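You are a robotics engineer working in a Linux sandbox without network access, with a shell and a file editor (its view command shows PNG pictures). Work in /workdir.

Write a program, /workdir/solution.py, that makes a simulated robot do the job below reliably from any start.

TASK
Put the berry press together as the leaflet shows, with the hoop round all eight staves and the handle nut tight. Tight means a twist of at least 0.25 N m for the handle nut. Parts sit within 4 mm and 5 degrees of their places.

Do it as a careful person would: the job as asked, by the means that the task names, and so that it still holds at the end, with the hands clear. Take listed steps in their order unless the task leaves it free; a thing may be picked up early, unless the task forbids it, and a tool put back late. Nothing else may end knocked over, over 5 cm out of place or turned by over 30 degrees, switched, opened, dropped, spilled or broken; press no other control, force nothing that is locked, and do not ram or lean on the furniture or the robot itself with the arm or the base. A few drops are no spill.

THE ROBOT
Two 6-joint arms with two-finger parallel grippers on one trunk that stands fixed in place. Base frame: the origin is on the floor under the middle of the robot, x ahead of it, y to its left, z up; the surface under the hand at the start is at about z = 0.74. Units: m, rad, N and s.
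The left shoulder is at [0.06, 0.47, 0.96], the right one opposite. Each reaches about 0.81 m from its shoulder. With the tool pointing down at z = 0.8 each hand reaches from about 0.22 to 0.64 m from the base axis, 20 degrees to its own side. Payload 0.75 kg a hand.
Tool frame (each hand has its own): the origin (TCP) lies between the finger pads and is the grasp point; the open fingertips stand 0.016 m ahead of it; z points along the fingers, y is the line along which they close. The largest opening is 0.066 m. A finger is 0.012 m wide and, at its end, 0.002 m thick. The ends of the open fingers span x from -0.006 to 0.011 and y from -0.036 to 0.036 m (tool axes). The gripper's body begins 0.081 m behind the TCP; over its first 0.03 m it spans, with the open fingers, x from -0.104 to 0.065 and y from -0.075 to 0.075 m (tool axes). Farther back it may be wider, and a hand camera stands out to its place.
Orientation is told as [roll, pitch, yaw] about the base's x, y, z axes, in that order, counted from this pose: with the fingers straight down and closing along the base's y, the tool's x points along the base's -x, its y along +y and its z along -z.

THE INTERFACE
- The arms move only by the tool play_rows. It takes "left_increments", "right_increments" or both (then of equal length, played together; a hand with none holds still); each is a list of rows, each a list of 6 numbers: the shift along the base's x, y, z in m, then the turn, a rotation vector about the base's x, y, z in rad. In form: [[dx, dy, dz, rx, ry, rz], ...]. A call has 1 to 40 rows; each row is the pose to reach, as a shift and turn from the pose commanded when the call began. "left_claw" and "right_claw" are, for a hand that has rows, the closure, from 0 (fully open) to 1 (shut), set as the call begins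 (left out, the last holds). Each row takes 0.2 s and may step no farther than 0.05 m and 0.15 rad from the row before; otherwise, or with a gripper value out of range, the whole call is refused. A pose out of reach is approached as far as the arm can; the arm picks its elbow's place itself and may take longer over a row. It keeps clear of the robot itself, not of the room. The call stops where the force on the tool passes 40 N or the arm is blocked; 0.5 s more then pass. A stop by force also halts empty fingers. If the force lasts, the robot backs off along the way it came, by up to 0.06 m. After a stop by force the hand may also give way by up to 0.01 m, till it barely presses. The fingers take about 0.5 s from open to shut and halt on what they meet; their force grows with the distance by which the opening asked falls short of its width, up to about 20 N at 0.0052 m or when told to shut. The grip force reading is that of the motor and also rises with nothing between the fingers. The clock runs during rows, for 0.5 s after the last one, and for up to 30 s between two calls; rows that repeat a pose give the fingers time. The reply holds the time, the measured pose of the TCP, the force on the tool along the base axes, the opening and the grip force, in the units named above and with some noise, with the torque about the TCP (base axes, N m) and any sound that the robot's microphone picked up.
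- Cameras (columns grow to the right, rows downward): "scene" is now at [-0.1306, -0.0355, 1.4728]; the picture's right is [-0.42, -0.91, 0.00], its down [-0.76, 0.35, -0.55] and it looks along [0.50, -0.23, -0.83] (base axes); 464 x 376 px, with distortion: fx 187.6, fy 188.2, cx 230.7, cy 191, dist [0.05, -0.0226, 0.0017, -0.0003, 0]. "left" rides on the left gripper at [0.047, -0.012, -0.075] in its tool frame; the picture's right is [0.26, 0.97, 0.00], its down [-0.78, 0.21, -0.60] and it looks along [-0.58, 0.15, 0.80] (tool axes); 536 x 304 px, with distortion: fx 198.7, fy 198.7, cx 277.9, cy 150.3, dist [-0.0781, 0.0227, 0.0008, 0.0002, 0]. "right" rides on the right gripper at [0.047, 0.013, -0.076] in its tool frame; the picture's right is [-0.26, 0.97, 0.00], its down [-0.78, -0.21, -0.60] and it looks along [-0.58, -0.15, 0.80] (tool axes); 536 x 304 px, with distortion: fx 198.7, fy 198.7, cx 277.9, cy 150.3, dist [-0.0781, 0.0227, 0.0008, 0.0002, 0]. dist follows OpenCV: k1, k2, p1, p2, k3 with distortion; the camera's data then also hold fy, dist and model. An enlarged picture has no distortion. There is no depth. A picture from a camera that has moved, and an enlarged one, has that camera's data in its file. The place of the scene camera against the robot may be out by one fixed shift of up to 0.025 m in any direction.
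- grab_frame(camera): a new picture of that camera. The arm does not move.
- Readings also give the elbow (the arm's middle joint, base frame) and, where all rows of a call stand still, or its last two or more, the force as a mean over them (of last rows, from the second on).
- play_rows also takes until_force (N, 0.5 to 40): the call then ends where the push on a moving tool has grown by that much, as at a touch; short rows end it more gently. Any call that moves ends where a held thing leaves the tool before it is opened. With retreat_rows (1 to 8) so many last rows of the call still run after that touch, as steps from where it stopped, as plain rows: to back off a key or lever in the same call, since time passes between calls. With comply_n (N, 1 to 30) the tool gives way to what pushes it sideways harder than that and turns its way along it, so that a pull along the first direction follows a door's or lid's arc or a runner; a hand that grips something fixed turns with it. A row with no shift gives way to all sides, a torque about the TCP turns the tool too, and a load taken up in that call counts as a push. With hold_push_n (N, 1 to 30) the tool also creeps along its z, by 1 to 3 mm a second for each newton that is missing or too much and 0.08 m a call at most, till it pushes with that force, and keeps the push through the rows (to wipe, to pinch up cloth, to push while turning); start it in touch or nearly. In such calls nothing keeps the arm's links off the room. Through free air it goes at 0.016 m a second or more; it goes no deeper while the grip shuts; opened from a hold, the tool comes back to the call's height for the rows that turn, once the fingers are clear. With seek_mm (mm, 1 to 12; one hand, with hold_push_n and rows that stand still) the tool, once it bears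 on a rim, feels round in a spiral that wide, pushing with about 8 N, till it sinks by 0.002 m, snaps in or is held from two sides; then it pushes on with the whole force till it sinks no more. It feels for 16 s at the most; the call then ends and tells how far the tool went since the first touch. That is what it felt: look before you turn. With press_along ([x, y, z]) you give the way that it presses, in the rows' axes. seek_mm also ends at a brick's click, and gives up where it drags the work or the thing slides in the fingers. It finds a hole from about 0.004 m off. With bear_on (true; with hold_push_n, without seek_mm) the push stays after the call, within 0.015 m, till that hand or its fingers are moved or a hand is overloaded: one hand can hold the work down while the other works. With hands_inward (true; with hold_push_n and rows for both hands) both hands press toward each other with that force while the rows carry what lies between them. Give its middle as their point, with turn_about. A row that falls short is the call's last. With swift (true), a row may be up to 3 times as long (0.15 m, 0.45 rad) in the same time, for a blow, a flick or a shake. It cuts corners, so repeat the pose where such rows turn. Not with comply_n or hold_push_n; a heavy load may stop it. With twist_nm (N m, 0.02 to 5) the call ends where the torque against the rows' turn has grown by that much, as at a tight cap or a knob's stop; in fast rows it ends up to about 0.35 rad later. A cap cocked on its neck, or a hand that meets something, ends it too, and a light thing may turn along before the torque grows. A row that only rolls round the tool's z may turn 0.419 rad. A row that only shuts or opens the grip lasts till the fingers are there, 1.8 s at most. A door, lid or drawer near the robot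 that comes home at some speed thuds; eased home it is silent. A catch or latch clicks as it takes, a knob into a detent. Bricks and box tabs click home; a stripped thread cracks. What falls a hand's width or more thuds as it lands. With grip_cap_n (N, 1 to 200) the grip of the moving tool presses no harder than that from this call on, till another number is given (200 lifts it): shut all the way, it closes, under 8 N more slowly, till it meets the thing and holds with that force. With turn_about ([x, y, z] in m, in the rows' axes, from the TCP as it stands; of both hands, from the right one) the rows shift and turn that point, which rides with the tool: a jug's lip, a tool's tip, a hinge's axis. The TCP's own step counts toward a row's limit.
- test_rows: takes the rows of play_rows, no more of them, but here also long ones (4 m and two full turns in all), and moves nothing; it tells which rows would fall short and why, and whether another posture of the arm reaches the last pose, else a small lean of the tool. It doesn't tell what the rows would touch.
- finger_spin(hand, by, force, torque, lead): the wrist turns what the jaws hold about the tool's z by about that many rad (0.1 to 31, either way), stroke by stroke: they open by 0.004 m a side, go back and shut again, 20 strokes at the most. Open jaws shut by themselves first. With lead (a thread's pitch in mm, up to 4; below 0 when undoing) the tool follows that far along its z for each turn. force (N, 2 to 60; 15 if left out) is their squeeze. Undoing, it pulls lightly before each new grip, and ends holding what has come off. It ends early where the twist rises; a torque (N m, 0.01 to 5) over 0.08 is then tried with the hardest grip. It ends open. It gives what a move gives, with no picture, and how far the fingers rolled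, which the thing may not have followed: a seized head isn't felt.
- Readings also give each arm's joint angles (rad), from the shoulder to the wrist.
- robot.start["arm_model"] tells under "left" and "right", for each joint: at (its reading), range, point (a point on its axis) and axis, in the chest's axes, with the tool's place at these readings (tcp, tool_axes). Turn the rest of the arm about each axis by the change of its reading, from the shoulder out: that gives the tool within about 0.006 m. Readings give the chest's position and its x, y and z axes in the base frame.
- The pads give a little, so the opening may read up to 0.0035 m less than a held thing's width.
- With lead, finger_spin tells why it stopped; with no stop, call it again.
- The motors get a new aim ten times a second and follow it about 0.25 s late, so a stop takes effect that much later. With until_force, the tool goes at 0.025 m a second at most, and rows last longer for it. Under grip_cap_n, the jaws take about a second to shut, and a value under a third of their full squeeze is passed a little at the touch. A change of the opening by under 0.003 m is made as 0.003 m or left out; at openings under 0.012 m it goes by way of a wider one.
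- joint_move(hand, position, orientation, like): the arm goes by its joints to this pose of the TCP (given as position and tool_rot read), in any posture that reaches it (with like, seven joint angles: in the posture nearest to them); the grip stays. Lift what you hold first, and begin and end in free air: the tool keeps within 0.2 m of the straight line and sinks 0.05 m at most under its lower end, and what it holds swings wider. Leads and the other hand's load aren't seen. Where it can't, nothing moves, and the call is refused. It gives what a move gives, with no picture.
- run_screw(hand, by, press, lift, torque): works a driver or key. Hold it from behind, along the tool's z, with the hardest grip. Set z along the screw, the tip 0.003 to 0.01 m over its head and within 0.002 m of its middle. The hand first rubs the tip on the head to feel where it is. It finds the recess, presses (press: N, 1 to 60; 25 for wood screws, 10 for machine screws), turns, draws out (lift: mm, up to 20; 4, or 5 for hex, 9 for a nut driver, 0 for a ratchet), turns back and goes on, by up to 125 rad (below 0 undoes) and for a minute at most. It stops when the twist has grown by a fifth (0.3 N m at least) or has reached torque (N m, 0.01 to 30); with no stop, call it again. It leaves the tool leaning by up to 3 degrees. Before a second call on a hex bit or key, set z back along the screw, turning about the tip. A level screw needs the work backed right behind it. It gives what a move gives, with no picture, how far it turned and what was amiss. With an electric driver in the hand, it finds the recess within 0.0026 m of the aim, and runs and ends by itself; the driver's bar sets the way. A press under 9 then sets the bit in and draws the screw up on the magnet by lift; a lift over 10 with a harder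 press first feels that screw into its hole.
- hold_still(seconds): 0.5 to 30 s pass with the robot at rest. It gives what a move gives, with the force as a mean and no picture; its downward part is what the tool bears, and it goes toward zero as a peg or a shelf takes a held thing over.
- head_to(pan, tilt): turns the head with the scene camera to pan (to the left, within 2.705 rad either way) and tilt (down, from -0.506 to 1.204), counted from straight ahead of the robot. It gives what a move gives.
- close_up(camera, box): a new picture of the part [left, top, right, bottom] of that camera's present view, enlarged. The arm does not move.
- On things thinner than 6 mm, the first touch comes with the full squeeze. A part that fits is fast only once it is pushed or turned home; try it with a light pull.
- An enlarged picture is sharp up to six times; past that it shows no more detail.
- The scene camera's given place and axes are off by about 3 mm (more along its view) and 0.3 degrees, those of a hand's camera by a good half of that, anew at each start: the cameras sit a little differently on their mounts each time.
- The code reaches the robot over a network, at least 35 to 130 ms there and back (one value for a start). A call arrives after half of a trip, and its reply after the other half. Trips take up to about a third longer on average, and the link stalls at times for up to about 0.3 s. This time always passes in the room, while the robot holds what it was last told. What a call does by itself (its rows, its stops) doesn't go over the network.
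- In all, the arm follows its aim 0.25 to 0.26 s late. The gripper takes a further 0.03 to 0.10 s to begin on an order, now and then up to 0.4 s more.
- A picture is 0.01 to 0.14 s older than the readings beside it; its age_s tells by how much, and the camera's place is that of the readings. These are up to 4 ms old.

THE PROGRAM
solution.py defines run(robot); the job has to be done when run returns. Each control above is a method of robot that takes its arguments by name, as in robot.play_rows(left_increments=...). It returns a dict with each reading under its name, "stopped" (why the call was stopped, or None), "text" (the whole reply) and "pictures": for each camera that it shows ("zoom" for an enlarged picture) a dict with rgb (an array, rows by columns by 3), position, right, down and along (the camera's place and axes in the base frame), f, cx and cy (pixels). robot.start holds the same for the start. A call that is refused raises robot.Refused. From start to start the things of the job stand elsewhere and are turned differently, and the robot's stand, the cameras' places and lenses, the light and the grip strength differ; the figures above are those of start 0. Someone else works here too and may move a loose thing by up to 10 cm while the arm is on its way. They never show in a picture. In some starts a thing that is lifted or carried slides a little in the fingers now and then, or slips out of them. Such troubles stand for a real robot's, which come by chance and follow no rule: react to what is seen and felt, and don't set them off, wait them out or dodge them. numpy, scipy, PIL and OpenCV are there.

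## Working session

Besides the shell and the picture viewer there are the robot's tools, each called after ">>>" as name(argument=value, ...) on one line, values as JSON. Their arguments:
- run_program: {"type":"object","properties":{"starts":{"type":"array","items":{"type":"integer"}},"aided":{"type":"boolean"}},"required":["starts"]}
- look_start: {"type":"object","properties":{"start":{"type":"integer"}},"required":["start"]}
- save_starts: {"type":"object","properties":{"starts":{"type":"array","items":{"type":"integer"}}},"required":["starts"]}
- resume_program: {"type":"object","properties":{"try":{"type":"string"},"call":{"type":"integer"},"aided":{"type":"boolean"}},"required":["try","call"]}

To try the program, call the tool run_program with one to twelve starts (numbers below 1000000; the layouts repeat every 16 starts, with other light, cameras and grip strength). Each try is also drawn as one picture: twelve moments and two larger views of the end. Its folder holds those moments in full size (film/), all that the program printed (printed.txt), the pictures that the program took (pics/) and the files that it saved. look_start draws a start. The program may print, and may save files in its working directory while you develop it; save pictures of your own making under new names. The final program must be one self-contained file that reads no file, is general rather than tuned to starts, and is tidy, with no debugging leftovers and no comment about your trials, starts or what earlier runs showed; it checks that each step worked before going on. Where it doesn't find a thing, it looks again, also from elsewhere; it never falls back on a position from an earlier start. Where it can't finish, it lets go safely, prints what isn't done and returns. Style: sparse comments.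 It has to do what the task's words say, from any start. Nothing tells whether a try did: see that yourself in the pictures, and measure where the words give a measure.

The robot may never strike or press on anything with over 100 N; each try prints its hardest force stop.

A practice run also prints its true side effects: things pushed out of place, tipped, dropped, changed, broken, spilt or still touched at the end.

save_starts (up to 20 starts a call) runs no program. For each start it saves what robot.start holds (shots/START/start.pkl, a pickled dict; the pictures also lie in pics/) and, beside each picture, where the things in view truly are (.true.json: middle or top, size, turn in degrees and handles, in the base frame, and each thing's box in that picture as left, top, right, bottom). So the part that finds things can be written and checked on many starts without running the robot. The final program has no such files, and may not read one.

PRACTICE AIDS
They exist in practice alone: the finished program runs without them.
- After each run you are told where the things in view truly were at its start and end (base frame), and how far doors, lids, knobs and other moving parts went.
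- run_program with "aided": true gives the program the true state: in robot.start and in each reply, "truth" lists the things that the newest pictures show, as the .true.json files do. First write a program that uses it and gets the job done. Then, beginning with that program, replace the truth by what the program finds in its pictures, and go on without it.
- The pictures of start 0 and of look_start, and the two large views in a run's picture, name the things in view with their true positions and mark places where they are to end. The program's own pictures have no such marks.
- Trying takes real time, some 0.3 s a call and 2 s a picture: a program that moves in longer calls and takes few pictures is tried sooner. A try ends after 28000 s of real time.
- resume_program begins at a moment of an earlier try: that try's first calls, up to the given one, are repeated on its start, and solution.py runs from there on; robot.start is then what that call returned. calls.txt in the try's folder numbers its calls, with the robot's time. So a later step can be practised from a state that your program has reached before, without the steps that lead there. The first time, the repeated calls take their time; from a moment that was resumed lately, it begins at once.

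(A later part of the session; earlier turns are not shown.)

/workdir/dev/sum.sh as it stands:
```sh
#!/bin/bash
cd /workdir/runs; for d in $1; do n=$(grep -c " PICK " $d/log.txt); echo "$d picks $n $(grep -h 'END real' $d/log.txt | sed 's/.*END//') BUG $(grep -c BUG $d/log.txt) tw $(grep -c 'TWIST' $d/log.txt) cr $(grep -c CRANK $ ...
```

```bash
cd /workdir; cat dev/lg.sh; grep -n "HOOP\|PICK hoop\|TROUBLE" runs/044_start98/log.txt | cut -c1-170 | head -20; cat dev/zdev.py | head -120
```

```text
#!/bin/bash
# lg.sh RUN FROM TO [pattern to drop]: log lines by call number
awk -v a=$2 -v b=$3 '{n=$2; sub("#","",n)} n+0>=a && n+0<=b' /workdir/runs/$1/log.txt | grep -vE "${4:-zzzz}" | sed -E "s/^ *[0-9.]+ //; s/\{'until_force': ([0-9]+)\}/uf\1/; s/ +/ /g; s/\[ /[/g" | cut -c1-${W:-150}
113: 217.9 #126 TROUBLE there is no room for the fingers at the spacer
546: 733.2 #563 PICK hoop right at [ 559.1 -457.9  748. ] rest 0 w 34 tilt 14 skew 0 cost 2.0 to [ 460.5 -160.1  855.5] None real 1319
564: 768.7 #581 TROUBLE the right arm was stopped on its way: stopped in row 16 (right hand): the held thing left the tool; the commanded pose is now the measured one
571: 776.4 #600 PICK hoop right at [ 521.6 -386.1  748. ] rest 0 w 34 tilt 28 skew 0 cost 0.5 to [ 460.5 -160.1  855.5] None real 1411
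764: 949.5 #796 TROUBLE the hoop did not stay in its seat
780: 997.1 #843 TROUBLE no hoop is to be seen
799:1050.3 #893 TROUBLE no hoop is to be seen
817:1103.7 #943 TROUBLE no hoop is to be seen
835:1155.2 #993 TROUBLE no hoop is to be seen
853:1208.4 #1043 TROUBLE no hoop is to be seen
871:1261.4 #1093 TROUBLE no hoop is to be seen
889:1315.5 #1143 TROUBLE no hoop is to be seen
907:1368.9 #1193 TROUBLE no hoop is to be seen


# ================================================================ DEV LAYER
import pickle, time, traceback, base64, zlib, io
np.set_printoptions(precision=1, suppress=True, linewidth=200)
LOG = open("log.txt", "w", buffering=1)
CAP = [4200]; NCALL = [0]; CLOCK = [0.0]; T0 = time.time(); VIEWS = []; LOADS = []; TRUTH = [None]
def say(*a): print("%6.1f #%d" % (CLOCK[0], NCALL[0]), *a, file=LOG)
class Tap:
    def __init__(s, robot): s._r = robot; s.start = robot.start; s.Refused = robot.Refused; TRUTH[0] = robot.start.get("truth")
    def __getattr__(s, name):
        f = getattr(s._r, name)
        def call(**k):
            NCALL[0] += 1
            if time.time() - T0 > CAP[0]: raise KeyboardInterrupt("dev cap")
            r = f(**k); CLOCK[0] = r.get("clock", CLOCK[0])
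            if r.get("truth"): TRUTH[0] = r["truth"]
            extra = [l for l in r.get("text", "").split("\n") if l and not l.startswith(("left_", "right_", "chest", "head", "clock", "left joints", "right joints", "stops so far")) and "changed by as much" not in l]
            if name not in ("close_up", "grab_frame") and extra: say("   !", name, " / ".join(extra)[:260])
            return r
        return call
def draw(view, things, k=1):
    im = cv2.resize(np.clip(view.rgb - 6, 0, 255).astype(np.uint8)[..., ::-1], None, fx=k, fy=k, interpolation=cv2.INTER_CUBIC)
    for t in things:
        P, o, ol, _ = t.kind.shape.edges(apply(inv(t.T), view.eye)[0]); P = apply(t.T, P)
        v = view.unhidden(P, [x for x in things if x is not t] + view.blockers)
        for u, l in zip((view.project(P[v]) + .5) * k - .5, ol[v]): cv2.circle(im, tuple(int(a) for a in np.round(u * 16)), 12, (0, 255, 0) if l else (255, 120, 0), -1, shift=4)
    return im
def shot(tag, view, things):
    im = draw(view, things); cv2.putText(im, "%d %s" % (NCALL[0], tag), (4, 14), 0, .5, (0, 255, 255), 1)
    cv2.imwrite("v%04d_%s.jpg" % (NCALL[0], tag.split()[0]), im, [1, 88])
def wrap_method(cls, name):
    def deco(g):
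        f = getattr(cls, name); setattr(cls, name, lambda *a, **k: g(f, *a, **k))
    return deco
def tilt(T): return np.degrees(np.arccos(min(1, -T[2, 2])))
TWISTING = [False]; LASTVIEW = [None]; LASTFIT = [None]
@wrap_method(Hand, "look")
def _(f, s, *a, **k):
    T = s.tool; v = LASTVIEW[0] = f(s, *a, **k)
    if norm(offset(s.tool, T)[:3]) > 1 * MM: say("     creep", offset(s.tool, T)[:3] / MM)
    VIEWS.append(dict(call=NCALL[0], hand=s.name, T=v.T, f=v.f, centre=v.centre, tool=s.tool, gap=s.gap, tint=s.tint, held=s.held and (s.held.kind.name, s.held.T), things=[(t.kind.name, t.T, t.rest) for t in JOB[0].things if t.kind.name != "leaflet"]))
    return v
@wrap_method(Fit, "__init__")
def _(f, s, *a, **k): f(s, *a, **k); LASTFIT[0] = s
@wrap_method(Hand, "play")
def _(f, s, path, opening=None, **k):
    r = f(s, path, opening, **k); e = offset(s.tool @ pose(TIP), s.tool_at(path[-1]) @ pose(TIP))
    say("     play", s.name[0], len(path), " ".join(n[0] + ("" if v is True else str(v)) for n, v in k.items()), "err", e[:3] / MM, e[3:] / DEG, "q %.2f %.2f" % (s.q[2], s.q[4]), "F", np.array(s.reply[s.name + "_contact_force"]), "M %.2f" % s.reply[s.name + "_torque"][2] if TWISTING[0] else "", "gap %.1f" % (s.gap / MM), "STOP" if r else "")
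    return r
@wrap_method(Calibration, "add")
def _(f, s, hand, view, fit, base):
    x = offset(fit.motion @ base, s.surveyed); f(s, hand, view, fit, base)
    say("  cal", hand.name, "sup %.2f" % fit.support, x[:3] / MM, x[3:] / DEG, "bias", hand.bias / DEG, "shift", hand.shift / MM, "mount", offset(hand.mount, hand.given_mount)[:3] / MM)
@wrap_method(Job, "refit")
def _(f, s, view, thing, reaches):
    T = thing.T; r = f(s, view, thing, reaches); x = offset(r.T, T)
    if r.shown > .05: say("  refit", thing.kind.name, thing.centre / MM, "score %.2f shown %.2f" % (r.score, r.shown), x[:2] / MM, "rise %.1f yaw %.1f" % (r.rise / MM, x[5] / DEG))
    if thing is TARGET[0]: shot("refit %.2f" % r.score, view, [Thing(r.kind, raised(r.T, r.rise))])
    return r
@wrap_method(Job, "see_load")
def _(f, s, hand, *views):
    T = hand.held.T; sup = f(s, hand, *views)
    x = offset(hand.held.T, T); shot("load %.2f" % sup, LASTVIEW[0], [hand.load])
    for v in views: shot("loadscene", v, [hand.load])
    LOADS.append(dict(call=NCALL[0], hand=VIEWS[-1], before=T, after=hand.held.T, sup=sup, truth=TRUTH[0], shift=SHIFT[0], scene=[dict(T=v.T, f=v.f, centre=v.centre, tint=s.head.tint, blockers=[(t.kind.name, t.T) for t in v.blockers]) for v in views]))
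    say("  load sup %.2f seen %d" % (sup, LASTFIT[0].seen), x[:3] / MM, x[3:] / DEG, truth_of(hand.load)); return sup
@wrap_method(Job, "sight_press")
def _(f, s, view, others=()):
    M = f(s, view, others); fit = LASTFIT[0]; say("  press%s sup %.2f seen %d" % ("" if view is LASTVIEW[0] else "(scene)", fit.support, fit.seen), fit.x[:3] / MM, fit.x[3:] / DEG)
    shot("press %.2f" % fit.support, view, [Thing(t.kind, M @ t.T) for t in s.press + s.placed] + list(others)); LASTSCENE[0] = view; return M
@wrap_method(Hand, "lower")
def _(f, hand, aim, *a, **k):
    r = f(hand, aim, *a, **k); say("  lower", hand.miss(aim, hand.held.T[:3, 3]) / MM); return r
LASTSCENE = [None]
def true_of(name): return [(t["centre"], t.get("yaw"), t.get("tilt")) for t in TRUTH[0] or [] if name in t["name"]]
@wrap_method(Job, "find_nut")
def _(f, s):
    T, gap = f(s); say("NUT", true_of("nut"))
    say("  gap %.2f yaw %.0f" % (gap / MM, heading(T) / DEG)); shot("nut", LASTSCENE[0], s.placed[-1:]); return T, gap
@wrap_method(Job, "crank")
def _(f, s, nut, angle): say("CRANK %.0f" % (angle / DEG)); return f(s, nut, angle)
@wrap_method(Job, "twist")
def _(f, s, nut): say("TWIST"); TWISTING[0] = True; r = f(s, nut); say("  tight", r); return r
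@wrap_method(Trouble, "__init__")
def _(f, s, *a): f(s, *a); say("TROUBLE", *a)
@wrap_method(Job, "advance")
def _(f, s):
    n = len(s.placed); checkpoint("advance"); f(s)
    if len(s.placed) > n and TRUTH[0]: say("  placed", s.placed[-1].kind.name, truth_of(s.placed[-1]))
    if len(s.placed) > n and s.placed[-1].kind is HOOP:
        s.park(*s.hands); v = s.scene_of_press(); s.sits(v, s.placed[-1]); say("HOOP", truth_of(s.placed[-1]), true_of("hoop"), [t[2] for t in true_of("stave")])
@wrap_method(Job, "free_hands")
def _(f, s): say("FREE", [(h.held and h.held.kind.name, round(h.gap / MM, 1)) for h in s.hands]); f(s)
@wrap_method(Job, "search")
def _(f, s):
    m = [k.name for k in PARTS if sum(t.kind is k for t in s.things) < k.count]
    if m: say("SEARCH", m)
    f(s)
@wrap_method(Hand, "feel")
def _(f, s, T, point, *a, **k):
    r = f(s, T, point, *a, **k); say("  feel left %.1f" % (r / MM), s.miss(T, point) / MM); return r
@wrap_method(Job, "sits")
def _(f, s, view, thing):
    r = f(s, view, thing); fit = LASTFIT[0]; say("  SITS%s" % ("" if view is LASTVIEW[0] else "(scene)"), thing.kind.name, r, "sup %.2f seen %d" % (fit.support, fit.seen), fit.x[:3] / MM, fit.x[3:] / DEG); return r
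def logged(f, *a, **k):
    try: return f(*a, **k)
    except Trouble: raise
    except Exception: say("BUG", traceback.format_exc()); raise
for _n in ("advance", "survey", "free_hands", "get_bearings"): wrap_method(Job, _n)(logged)
TARGET = [None]; JOB = [None]; SHIFT = [None]
def truth_of(thing):
    if not TRUTH[0]: return ""
    c = [np.array(t["centre"]) for t in TRUTH[0] if "centre" in t]
    if SHIFT[0] is None: SHIFT[0] = np.median([min((t.centre - x for t in JOB[0].loose), key=norm) for x in c], 0)
    return "truth %s" % (min((thing.centre - SHIFT[0] - x for x in c), key=norm) / MM)
LASTCOST = [-1]
@wrap_method(Job, "best_move")
def _(f, s, *a):
    cost, m = f(s, *a)
```

```bash
cd /workdir; W=150 dev/lg.sh 044_start98 600 690 | cut -c1-150
```

```text
#600 HEADREST 0 score 0.93 other 0.88 scene []
#600 found hoop [521.6 -386.1 748. ] rest 0 score 0.87
#600 PICK hoop right at [521.6 -386.1 748. ] rest 0 w 34 tilt 28 skew 0 cost 0.5 to [460.5 -160.1 855.5] None real 1411
#601 play r 17 mFalse err [-4.7 -1.3 -5.5] [0.9 1.4 -0.4] q 1.96 1.00 F [1.9 0.6 3.5] gap 49.9 
#602 play r 1 err [-2.3 0.6 -1.6] [-0.1 0. 0.6] q 1.96 0.98 F [0. -0.4 -5.3] gap 49.9 
#604 refit hoop [522.1 -384.5 748. ] score 0.79 shown 0.85 [0.5 1.6] rise -0.5 yaw 0.3
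#605 play r 4 err [-0.1 1.3 1.3] [-0.2 -0.1 0. ] q 1.97 0.90 F [0.9 0.3 4.2] gap 49.9 
#607 refit hoop [522.2 -385. 748. ] score 0.79 shown 0.73 [0.1 -0.5] rise -0.6 yaw 0.0
#608 play r 1 p err [0.3 -1. -0.8] [-0.1 0.1 -0.1] q 1.97 0.88 F [0.5 -1.2 4. ] gap 49.9 
#609 play r 1 p err [-0.6 0.8 -0. ] [0. -0.1 -0.1] q 1.98 0.85 F [2. -0.3 4.3] gap 49.9 
#610 play r 1 p err [-1.6 -1.3 -0.8] [0. 0.6 -0.1] q 1.98 0.85 F [-6.3 -0.2 3.8] gap 49.9 
#611 play r 1 err [-0.4 -0.4 -0.6] [0.1 0.3 0.2] q 1.97 0.84 F [0.7 -0.5 -1.1] gap 49.9 
#612 play r 3 err [0.8 0.5 0.1] [0. -0.2 -0.2] q 1.97 0.84 F [-2. -0.1 0.2] gap 33.8 
#613 play r 4 err [-4.5 -0.5 -5.5] [-0.5 1.2 -0.1] q 1.98 0.90 F [7.2 -0.8 -11. ] gap 33.8 
#615 load sup 0.86 seen 160 [-0.2 -0.6 -0.2] [0.2 -0.4 -0. ] 
#616 play r 24 mFalse err [4.6 -2.7 -5.1] [-4. 1.9 -0.5] q 1.09 1.31 F [-1.2 -1.5 -1.3] gap 33.8 
#618 press sup 0.86 seen 363 [1.6 -0.9 -1.1] [0.1 -0.1 0.1]
#619 press(scene) sup 0.73 seen 1211 [0.4 -0. -0.3] [0.1 -0. -0.1]
#620 load sup 0.85 seen 280 [0.2 -0.3 0.3] [0.1 -0.2 0.3] 
#621 play r 8 err [-0.3 -3.1 -3.8] [-0.4 0.1 -0. ] q 1.38 0.97 F [3.6 4. -1.1] gap 33.8 
#623 press sup 0.91 seen 354 [0.8 -0.6 -0.2] [0. 0. 0.3]
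#624 press(scene) sup 0.71 seen 720 [0.3 -0. -0.2] [-0.1 -0. 0. ]
#625 load sup 0.81 seen 302 [0. 0.1 0.1] [-0.1 0.4 -0.1] 
#626 play r 1 err [-1. -0.9 2.7] [0.1 -0.3 -0.4] q 1.39 0.97 F [-7.9 -9.7 -2.6] gap 33.8 
#627 play r 1 err [-0.4 1.6 -0.1] [0.3 -0.2 -0. ] q 1.38 0.96 F [-9.4 -10.5 -4. ] gap 33.8 
#628 play r 1 err [1.5 0.1 -0.2] [0.2 0.1 -0.2] q 1.38 0.96 F [-5.4 -5.1 -3.4] gap 33.8 
#629 play r 1 err [-0.8 0. -2. ] [-0.2 0.3 0.3] q 1.38 0.96 F [5.4 6.8 -2.6] gap 33.8 
#630 play r 2 err [-1.5 0.1 -0.6] [0.1 -0.1 0.5] q 1.40 0.94 F [1.7 2.4 0.7] gap 33.8 
#631 play r 1 err [0.1 -1.6 0.2] [-0.6 0.1 -0. ] q 1.38 0.96 F [-7.4 -11.6 -3.4] gap 33.8 
#632 play r 1 err [0.3 -1. 0.3] [-0.2 0. -0.2] q 1.38 0.95 F [-0.9 -2.4 -0.1] gap 33.8 
#633 play r 1 err [0.7 0.8 0.3] [0.2 -0.1 -0.1] q 1.38 0.94 F [1.7 1.7 0.6] gap 33.8 
#634 play r 1 p err [0.3 0.8 3. ] [0.3 -0.2 0.2] q 1.38 0.94 F [1.3 0.1 2.6] gap 33.8 
#635 play r 4 u7 p err [1.1 1.9 2.5] [0.3 -0.7 0.8] q 1.40 0.91 F [0.5 0.9 3.7] gap 33.5 
#635 feel left 2.5 [2.4 1.9 2.1]
#637 press sup 0.70 seen 326 [0.4 -0.2 -0.6] [0. 0.1 0.2]
#638 press(scene) sup 0.65 seen 617 [-0. 0.1 0. ] [-0.1 0. 0. ]
#639 load sup 0.83 seen 241 [3.1 0.3 4. ] [-0.5 1.3 0.6] 
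#640 play r 1 err [0.6 1.9 -3.3] [0.3 0.3 -0. ] q 1.44 0.88 F [9.6 12.5 -6.3] gap 33.5 
#641 play r 1 err [0.2 0.3 -2.7] [0. 0.1 0.3] q 1.45 0.88 F [10. 10.5 -7.9] gap 33.5 
#642 play r 1 err [-0.7 -2. -1.8] [-0.7 -0. -0.3] q 1.45 0.90 F [0.7 0.2 -9.8] gap 33.5 
#643 play r 1 err [-0.5 0.2 -0.5] [0.2 0. -0.2] q 1.45 0.88 F [1.2 1.6 -10.7] gap 33.5 
#644 play r 1 err [2.1 0.2 2.8] [0.3 -0. 0.2] q 1.45 0.88 F [3.6 5.7 -5.6] gap 33.5 
#645 play r 1 err [1.2 -1.1 2.4] [-0.2 -0.5 0.6] q 1.46 0.87 F [5.4 5.8 -1.2] gap 33.5 
#646 play r 1 err [-0.1 -0.7 3.5] [-0.1 -0.5 -0.1] q 1.46 0.88 F [-6.2 -11. -2.6] gap 33.5 
#647 play r 1 err [-0. 0.3 4. ] [0.2 -0.1 -0. ] q 1.45 0.88 F [-8.6 -9.7 1.9] gap 33.5 
#648 play r 1 err [-0.1 0.4 -1.6] [0.2 0.1 -0.1] q 1.45 0.88 F [-8.4 -9.7 -2. ] gap 33.5 
#649 play r 1 err [-0.2 0.5 -1.4] [0.2 0.2 -0.2] q 1.45 0.89 F [-2.9 -3.3 -3.1] gap 33.5 
#650 play r 1 err [0.1 -0.2 -1.1] [-0. 0.1 -0.2] q 1.45 0.89 F [3.4 4. -7.1] gap 33.5 
#651 play r 1 err [0.5 -0.3 1.7] [-0.1 0. 0. ] q 1.45 0.89 F [3.1 3.6 -2. ] gap 33.5 
#652 play r 1 err [1. 0.1 2. ] [-0.3 -0.6 0.5] q 1.45 0.88 F [0.9 0. 3.4] gap 33.5 
#653 play r 1 err [0.8 0.4 2.2] [0.1 -0.4 0.3] q 1.46 0.87 F [0.9 1.9 4.7] gap 33.5 
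#654 play r 1 err [-1.2 -0.3 -2.3] [0.2 0.7 -0.6] q 1.45 0.89 F [-4. -3.5 -2.3] gap 33.5 
#655 play r 1 err [-0.5 0.2 -1.9] [0.2 0.5 -0.1] q 1.45 0.89 F [0.8 0.9 -5.3] gap 33.5 
#656 play r 1 err [-0.3 1. -0.2] [0. -0.2 -0.2] q 1.45 0.89 F [4.7 4.5 -5.4] gap 33.5 
#657 play r 1 err [0. 0. -1.7] [-0.1 -0.2 0.2] q 1.45 0.88 F [7.1 11.5 -4.1] gap 33.5 
#658 play r 1 err [0.1 -0.2 1.2] [-0.1 -0.1 0.1] q 1.45 0.88 F [3.1 5.8 -3.1] gap 33.5 
#659 play r 1 err [0.2 -0.4 2.3] [-0.1 -0.1 0.2] q 1.45 0.88 F [-5.6 -6.9 1.3] gap 33.5 
#660 play r 1 err [0.3 -0.4 2.8] [-0.2 -0.1 0.2] q 1.45 0.88 F [-6.1 -6.5 4.2] gap 33.5 
#661 play r 1 err [0.2 0.4 -0.9] [0.4 0.3 -0.4] q 1.44 0.89 F [-7.8 -10.5 -2.4] gap 33.5 
#662 play r 1 err [0.5 1.2 -0.4] [0.1 -0.1 -0.1] q 1.44 0.89 F [3.3 3.7 -1.9] gap 33.5 
#663 play r 1 err [-0.9 0.2 -2.1] [-0.3 -0.1 0.2] q 1.45 0.89 F [6.5 10.3 -1.9] gap 33.5 
#664 play r 1 err [-0.2 0.1 -2. ] [-0.1 0.1 0.2] q 1.45 0.88 F [4.4 10.3 -2.4] gap 33.5 
#665 play r 1 err [0.6 -0.5 1. ] [0. -0.1 -0. ] q 1.45 0.88 F [5.2 8.3 -2. ] gap 33.5 
#666 play r 1 err [-0.8 -1.1 -1.2] [0. 0.5 -0.6] q 1.45 0.89 F [-1.7 -2. -5.6] gap 33.5 
#667 play r 1 err [-0.6 0. -1. ] [0. 0.3 -0. ] q 1.45 0.89 F [1.2 0.9 -5.9] gap 33.5 
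#668 play r 1 err [0.7 1. -0.4] [0.3 -0.1 0.1] q 1.45 0.88 F [5.5 5.6 -5.4] gap 33.5 
#669 play r 1 err [0.3 -0.7 -0.3] [-0.2 -0.1 -0. ] q 1.45 0.89 F [4.5 5.6 -6.2] gap 33.5 
#670 play r 1 err [0.2 -0.8 0.7] [-0.4 -0.5 0.2] q 1.46 0.88 F [5.5 5.4 -0.1] gap 33.5 
#671 play r 1 err [0.3 -0.7 2.1] [-0.3 -0.5 0.2] q 1.46 0.88 F [-3. -2.3 3. ] gap 33.5 
#672 play r 1 err [0.9 -0. 2.4] [0.3 -0. 0.3] q 1.45 0.87 F [-6.6 -7.2 3.6] gap 33.5 
#673 play r 1 err [-0.2 -0.5 -2.5] [0.2 0.5 -0.1] q 1.45 0.88 F [-5.6 -9.6 -2. ] gap 33.5 
#674 play r 1 err [-2.8 0.3 -1.3] [-0.1 0.6 -0.2] q 1.45 0.90 F [-6.3 -8.9 -3.3] gap 33.8 
#675 play r 1 err [-1.2 -0. -0.5] [-0. 0.3 -0.6] q 1.44 0.90 F [-3.7 -4. -4.2] gap 33.5 
#676 play r 1 err [1. 1.1 -0.1] [0.1 -0.4 -0.1] q 1.45 0.88 F [4.1 7.3 -2.7] gap 33.5 
#677 play r 1 err [0.6 -0.7 -1.9] [-0.5 -0.1 0.8] q 1.45 0.88 F [6.6 11.9 -2.5] gap 33.5 
#678 play r 1 err [-0.1 -0.9 -1. ] [-0.1 0.2 0. ] q 1.45 0.89 F [0. -1. -5.6] gap 33.5 
#679 play r 1 err [0.9 0.3 2.7] [0.3 -0.2 -0. ] q 1.45 0.88 F [-0.5 0. 0.6] gap 33.5 
#680 play r 1 err [0.6 0.9 2.4] [0.2 -0.6 0.3] q 1.46 0.87 F [-1.9 -1.6 3.6] gap 33.5 
#681 play r 1 err [-0.8 0.9 -1.6] [0.2 0.3 -0.1] q 1.45 0.89 F [-8. -9.7 -2.1] gap 33.5 
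#682 play r 1 err [-0.9 0.3 -1.5] [-0.1 0.5 -0.4] q 1.44 0.89 F [-2.9 -4. -4.7] gap 33.5 
#683 play r 1 err [0.4 -0.5 -2.1] [-0.3 0. 0.1] q 1.45 0.89 F [6.4 9.8 -1.8] gap 33.5 
#684 play r 1 err [0.4 -0.5 -1.9] [-0.2 -0. 0.1] q 1.45 0.88 F [8.2 9.9 -2.8] gap 33.5 
#685 play r 1 err [0.4 -0.1 0.9] [-0.1 -0. 0.2] q 1.45 0.88 F [6.4 8. -0.5] gap 33.5 
#686 play r 1 err [0.8 -0.1 2.3] [0.1 -0.3 0. ] q 1.45 0.88 F [3. 3.3 2.1] gap 33.5 
#687 play r 1 err [-0.1 -0.1 -2.1] [0.1 0. -0.1] q 1.45 0.88 F [-2.6 -4.8 -5.8] gap 33.5 
#688 play r 1 err [-1.5 -0.3 -0.8] [-0. 0.5 -0.5] q 1.45 0.89 F [-3.1 -5.1 -6.5] gap 33.5 
#689 play r 1 err [-0.2 1.8 0. ] [0.3 0.1 0.2] q 1.44 0.88 F [3.7 6.1 -4.9] gap 33.5 
#690 play r 1 err [0.1 0.3 -0.5] [-0.2 -0. 0.1] q 1.45 0.89 F [6. 6.9 -4.4] gap 33.5 
```

```bash
cd /workdir; for s in 104 97 100 103 105 106 107; do echo == $s; n=$(grep -h " HOOP " runs/044_start$s/log.txt | sed 's/.*#\([0-9]*\) .*/\1/'); W=120 dev/lg.sh 044_start$s $((n-22)) $((n-6)) "press|SITS" | tail -12; done
```

```text
== 104
#638 play r 1 err [0. -0.1 -0.7] [-0.2 0. 0.4] q 1.73 0.92 F [-4.7 -1.6 -6.6] gap 33.7 
#639 play r 1 err [1.9 0.6 2.7] [0.3 -0.4 -0.1] q 1.73 0.91 F [0.3 -0.2 -1.5] gap 33.7 
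#640 play r 1 err [0.9 -0.4 3. ] [0. -0.4 -0.1] q 1.73 0.91 F [1.5 0.3 0.7] gap 33.7 
#641 play r 1 err [-0.3 0.6 0.6] [0.3 -0.1 0.1] q 1.74 0.90 F [1.9 1.3 0.8] gap 33.7 
#642 play r 1 err [-0.6 -0.6 -2. ] [-0.2 0.3 0. ] q 1.73 0.93 F [-2.4 -1.8 -7.2] gap 33.7 
#643 play r 1 err [0.5 -0.2 -1.5] [-0.3 0.1 -0. ] q 1.72 0.93 F [1.7 0.1 -8.2] gap 33.7 
#644 play r 1 err [1. 0.6 0. ] [0. -0.1 0.1] q 1.72 0.92 F [9.9 5.4 -7.1] gap 33.7 
#645 play r 1 err [-1. -1.2 -0.5] [-0.3 0.3 -0.2] q 1.73 0.93 F [7.1 4.1 -7. ] gap 33.7 
#646 play r 1 err [-0.9 1. -0.3] [0.2 0.2 -0. ] q 1.73 0.92 F [6.8 5.5 -6.2] gap 33.7 
#647 play r 1 err [1.2 0.5 3. ] [0.2 -0.5 -0.3] q 1.73 0.91 F [2. 0.8 -1.5] gap 33.7 
#648 play r 1 err [-0.1 1.6 3. ] [0.5 -0.3 0.3] q 1.73 0.91 F [0.5 0.6 -0.1] gap 33.7 
#649 play r 1 err [-0.2 -0.2 0.9] [-0. -0.2 -0.1] q 1.74 0.91 F [-2.1 -1.4 1.9] gap 33.7 
== 97
#541 play r 1 err [1.3 1. 1.3] [0.2 -0.2 -0.3] q 1.33 1.47 F [0.2 0.6 -0.4] gap 33.7 
#542 play r 1 err [-1. -0.9 -0.9] [-0.1 0.1 -0. ] q 1.34 1.47 F [-1.7 -1.4 -1.9] gap 33.7 
#543 play r 1 p err [0.9 -0.3 0. ] [0.1 -0.2 0.2] q 1.34 1.46 F [1.5 0.5 0.7] gap 33.7 
#544 play r 3 u7 p err [0.6 -0.3 0.8] [-0. -0.1 0.1] q 1.34 1.45 F [0.3 -0.1 -0.3] gap 33.7 
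#544 feel left 0.7 [0.5 -0.3 0.7]
#548 load sup 0.82 seen 424 [-0.4 0. 1. ] [-0.2 -0. -0. ] 
#549 play r 1 err [0.6 -1.3 0.4] [0.3 -0.1 -0. ] q 1.32 1.46 F [-12. -5.8 -3.8] gap 33.7 
#550 play r 1 err [1.2 -0.3 0.2] [-0.1 -0.2 -0.1] q 1.31 1.46 F [-12.1 -6.9 -3.6] gap 33.7 
#551 play r 1 err [-0.7 0. -1.1] [-0.1 0.3 -0.1] q 1.31 1.47 F [-10.4 -6.5 -4.6] gap 33.7 
#552 play r 1 err [1. 0.9 1.4] [0.2 -0.1 0. ] q 1.31 1.46 F [-0.6 -1.5 1.8] gap 33.7 
#553 play r 1 err [0. 0.5 0.6] [0.1 -0.1 0.3] q 1.32 1.45 F [5.9 1.5 4.1] gap 33.7 
#554 play r 1 err [-0.2 0.4 1.2] [0.2 -0. 0.2] q 1.32 1.45 F [-0.5 -1.5 3.1] gap 33.7 
== 100
#649 play r 1 err [-1.5 -1.4 -1.5] [-0.2 0.2 -0.2] q 1.26 0.91 F [-9.4 -9.8 -4.1] gap 33.7 
#650 play r 1 err [-0.5 0.5 0.8] [0.2 0.2 -0.1] q 1.25 0.91 F [-11.4 -12.2 -4.2] gap 33.7 
#651 play r 1 err [2.4 1. 2.1] [0.2 -0.6 0.3] q 1.25 0.91 F [-0.7 -1.5 -1.8] gap 33.7 
#652 play r 1 err [1.2 -0.2 0.7] [-0.1 -0.2 -0.1] q 1.25 0.91 F [0.1 -2.1 -0.1] gap 33.7 
#653 play r 1 err [-0.5 0.1 -2. ] [0. 0.3 -0.2] q 1.25 0.91 F [2.4 2.3 -1. ] gap 33.7 
#654 play r 1 err [0.1 -0.4 0. ] [-0.1 0.1 -0.2] q 1.26 0.91 F [4.3 4.1 0.2] gap 33.7 
#655 play r 1 err [0.6 1. -0.2] [0.4 -0.3 0.3] q 1.27 0.89 F [8.2 8.9 2.1] gap 33.7 
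#656 play r 1 err [-0.3 -0.9 -3. ] [-0.3 0.2 0. ] q 1.26 0.91 F [-3. -3.6 -8.5] gap 33.7 
#657 play r 1 err [-0.1 -0.3 -1. ] [-0.2 0.2 -0.2] q 1.25 0.92 F [-2.1 -2.8 -8.3] gap 33.7 
#658 play r 1 err [0.2 1.3 1. ] [0.3 0. 0.1] q 1.26 0.90 F [11.6 13.7 -3.7] gap 33.7 
#659 play r 1 err [0.5 -0. 0.5] [0.1 -0.3 0. ] q 1.27 0.89 F [10.7 10.9 -3.8] gap 33.7 
#660 play r 1 err [-0.1 0.2 0.6] [0.2 -0. 0.1] q 1.26 0.90 F [-1.4 -4.1 -4.7] gap 33.7 
== 103
#542 load sup 0.85 seen 202 [-0.1 0.1 -0. ] [-0. -0. 0.] 
#543 play r 1 err [0. -0.1 -4.1] [-0.1 0.2 -0.4] q 1.43 1.05 F [9.2 11.5 -6.3] gap 33.8 
#544 play r 1 err [-2. -0.8 -2.7] [-0.4 0.6 0.5] q 1.43 1.06 F [5.8 6.4 -9.3] gap 33.8 
#545 play r 1 err [1. 0.8 1.6] [0.4 -0.3 -0. ] q 1.43 1.05 F [7.8 8.2 -7.6] gap 33.8 
#546 play r 1 err [0.2 -1.1 1.9] [-0.1 -0.1 -0. ] q 1.43 1.06 F [-4. -4.3 -6.8] gap 33.8 
#547 play r 1 err [1.2 -0.1 2.5] [0.1 -0.4 0. ] q 1.43 1.05 F [-2.9 -4.9 -3.7] gap 33.8 
#548 play r 1 err [0.1 0.1 2.4] [0.2 -0.1 -0.1] q 1.43 1.06 F [-5.8 -8.1 -2.8] gap 33.8 
#549 play r 1 err [0.5 0.6 1.8] [0.3 -0.2 0.1] q 1.43 1.04 F [1.7 0.4 -0.4] gap 33.8 
#550 play r 1 err [-0.1 -0.2 1.7] [-0.1 -0.2 0.2] q 1.44 1.05 F [2. 1. 3.6] gap 33.8 
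#551 play r 1 err [0.3 -0.2 1.8] [-0.1 -0.4 0.2] q 1.44 1.04 F [1. 1.8 3.2] gap 33.8 
#552 play r 1 err [0.3 0. 1.6] [-0.1 -0.3 0.2] q 1.44 1.04 F [-7.2 -7.1 4.1] gap 33.8 
#553 play r 3 err [-0.5 2.1 -0.4] [0.5 0.3 -0.2] q 1.43 1.04 F [-7.4 -5.7 2.7] gap 39.5 
== 105
#665 play r 1 err [0.6 -1.3 0.5] [-0.2 -0.2 -0.3] q 1.66 0.91 F [12.8 5.2 -7.1] gap 33.7 
#666 play r 1 err [-0.5 0.7 0.3] [0.2 0. -0.1] q 1.66 0.91 F [9.3 5.1 -5.6] gap 33.7 
#667 play r 1 err [-0.3 0.4 1.6] [0.1 -0.4 0.1] q 1.67 0.90 F [-1.3 -1. -1.1] gap 33.7 
#668 play r 1 err [-0.6 0.1 0.9] [0. -0.1 0.3] q 1.67 0.90 F [-10.5 -5.7 -2.8] gap 33.7 
#669 play r 1 err [1. 0.7 -0.4] [0. -0. -0.1] q 1.66 0.91 F [-6.6 -3. -5.8] gap 33.7 
#670 play r 1 err [0.5 0.5 -1.6] [0. -0. -0.1] q 1.66 0.91 F [9. 4.9 -5.2] gap 33.7 
#671 play r 1 err [-0.6 -0.8 -2.6] [0.1 0.3 -0.2] q 1.66 0.91 F [11.3 6.3 -7.5] gap 33.7 
#672 play r 1 err [-0.6 -2.2 -0.6] [-0.2 0.2 -0.1] q 1.66 0.91 F [6.7 2.2 -8.8] gap 33.7 
#673 play r 1 err [-0. -0.5 1. ] [-0.1 -0. -0.1] q 1.66 0.91 F [-1. -0.4 -7.5] gap 33.7 
#674 play r 1 err [0.2 0.8 3.3] [0.1 -0.3 0.1] q 1.66 0.90 F [2.7 -0.3 -0.1] gap 33.7 
#675 play r 1 err [0.2 1.4 3.1] [0.4 -0.5 -0. ] q 1.67 0.89 F [0.2 -0.1 2. ] gap 33.7 
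#676 play r 1 err [0.2 -0. 1. ] [0.2 -0.3 -0.2] q 1.67 0.89 F [-7. -3.8 -0.1] gap 33.7 
== 106
#617 play r 1 err [0.9 0.2 2.8] [0.2 -0.5 -0.1] q 1.66 1.08 F [2.7 2.1 -1.5] gap 33.6 
#618 play r 1 err [0.4 0.7 0.7] [0.2 -0.1 0.1] q 1.66 1.08 F [-3.2 -0.9 1.1] gap 33.6 
#619 play r 1 err [-1.6 -1.3 -2.8] [-0.4 0.6 0. ] q 1.66 1.09 F [-1.8 -1.2 -9.4] gap 33.6 
#620 play r 1 err [0.5 0.1 -1.9] [-0. -0. -0.2] q 1.66 1.08 F [4.4 1.6 -9.1] gap 33.6 
#621 play r 1 err [1.1 0.5 0.5] [0.1 -0.2 0.2] q 1.65 1.09 F [5.7 2.4 -9.7] gap 33.6 
#622 play r 1 err [0.6 0.4 0.7] [0.1 -0.1 0. ] q 1.65 1.09 F [8.9 4.6 -6.6] gap 33.6 
#623 play r 1 err [-1.3 -1. 0.8] [-0.1 -0. -0.3] q 1.67 1.08 F [3.1 2.9 -3.4] gap 33.6 
#624 play r 1 err [-1.2 -0.7 -0.5] [-0.2 0.3 0.1] q 1.66 1.09 F [-8.6 -4.2 -4.3] gap 33.6 
#625 play r 1 err [0.4 0. 0.6] [-0. -0.2 0.1] q 1.66 1.09 F [-8.6 -3.7 -3.6] gap 33.6 
#626 play r 1 err [1.3 1.1 2.8] [0.3 -0.4 -0. ] q 1.66 1.08 F [1.3 0.8 0.7] gap 33.6 
#627 play r 1 err [0.3 0.1 0.9] [0.1 -0.1 -0. ] q 1.66 1.08 F [1.2 0.1 1.2] gap 33.6 
#628 play r 1 err [0.2 0.2 0.7] [0.1 -0.1 -0.2] q 1.66 1.07 F [4.5 1.8 1.9] gap 33.6 
== 107
#630 play r 1 err [-0.2 0.5 -1.6] [-0.1 0.1 0.1] q 1.24 1.07 F [10.4 10.8 -5. ] gap 33.6 
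#631 play r 1 err [-0. -0.6 0.4] [-0.2 -0.1 -0. ] q 1.25 1.07 F [10.7 11.2 -3.9] gap 33.6 
#632 play r 1 err [-0.5 -0.1 1.1] [0.1 0.1 -0.2] q 1.25 1.07 F [7.6 7.5 -1.9] gap 33.6 
#633 play r 1 err [1. -0. 1.8] [0. -0.3 -0.1] q 1.25 1.06 F [1.9 1.8 0.5] gap 33.6 
#634 play r 1 err [-0.5 -0.4 -3. ] [-0.1 0.1 -0. ] q 1.25 1.07 F [-4.7 -4.7 -7.2] gap 33.6 
#635 play r 1 err [-0.4 1. -1. ] [0.2 0.2 0.3] q 1.24 1.07 F [4.9 5.6 -7.5] gap 33.6 
#636 play r 1 err [-0.4 -1.3 -0.7] [-0.4 0.3 0.1] q 1.24 1.08 F [3.2 2.6 -8.4] gap 33.6 
#637 play r 1 err [0.3 -0.3 -0.4] [-0.1 0. -0.2] q 1.24 1.08 F [9.6 9. -6.2] gap 33.6 
#638 play r 1 err [-0.1 -0.3 -0.9] [0.1 -0.3 -0.1] q 1.26 1.06 F [13.6 11.9 -4.9] gap 33.6 
#639 play r 1 err [-0.9 0.7 3.4] [0.2 0.2 0.3] q 1.25 1.07 F [-11.9 -11.7 -4.5] gap 33.6 
#640 play r 1 err [0.9 1.1 2.9] [0.3 -0.4 0.3] q 1.25 1.06 F [-1.1 -1.9 0.3] gap 33.6 
#641 play r 1 err [0.3 0.1 1.7] [0. -0.3 -0.2] q 1.25 1.06 F [-5.1 -5.5 0. ] gap 33.6 
```

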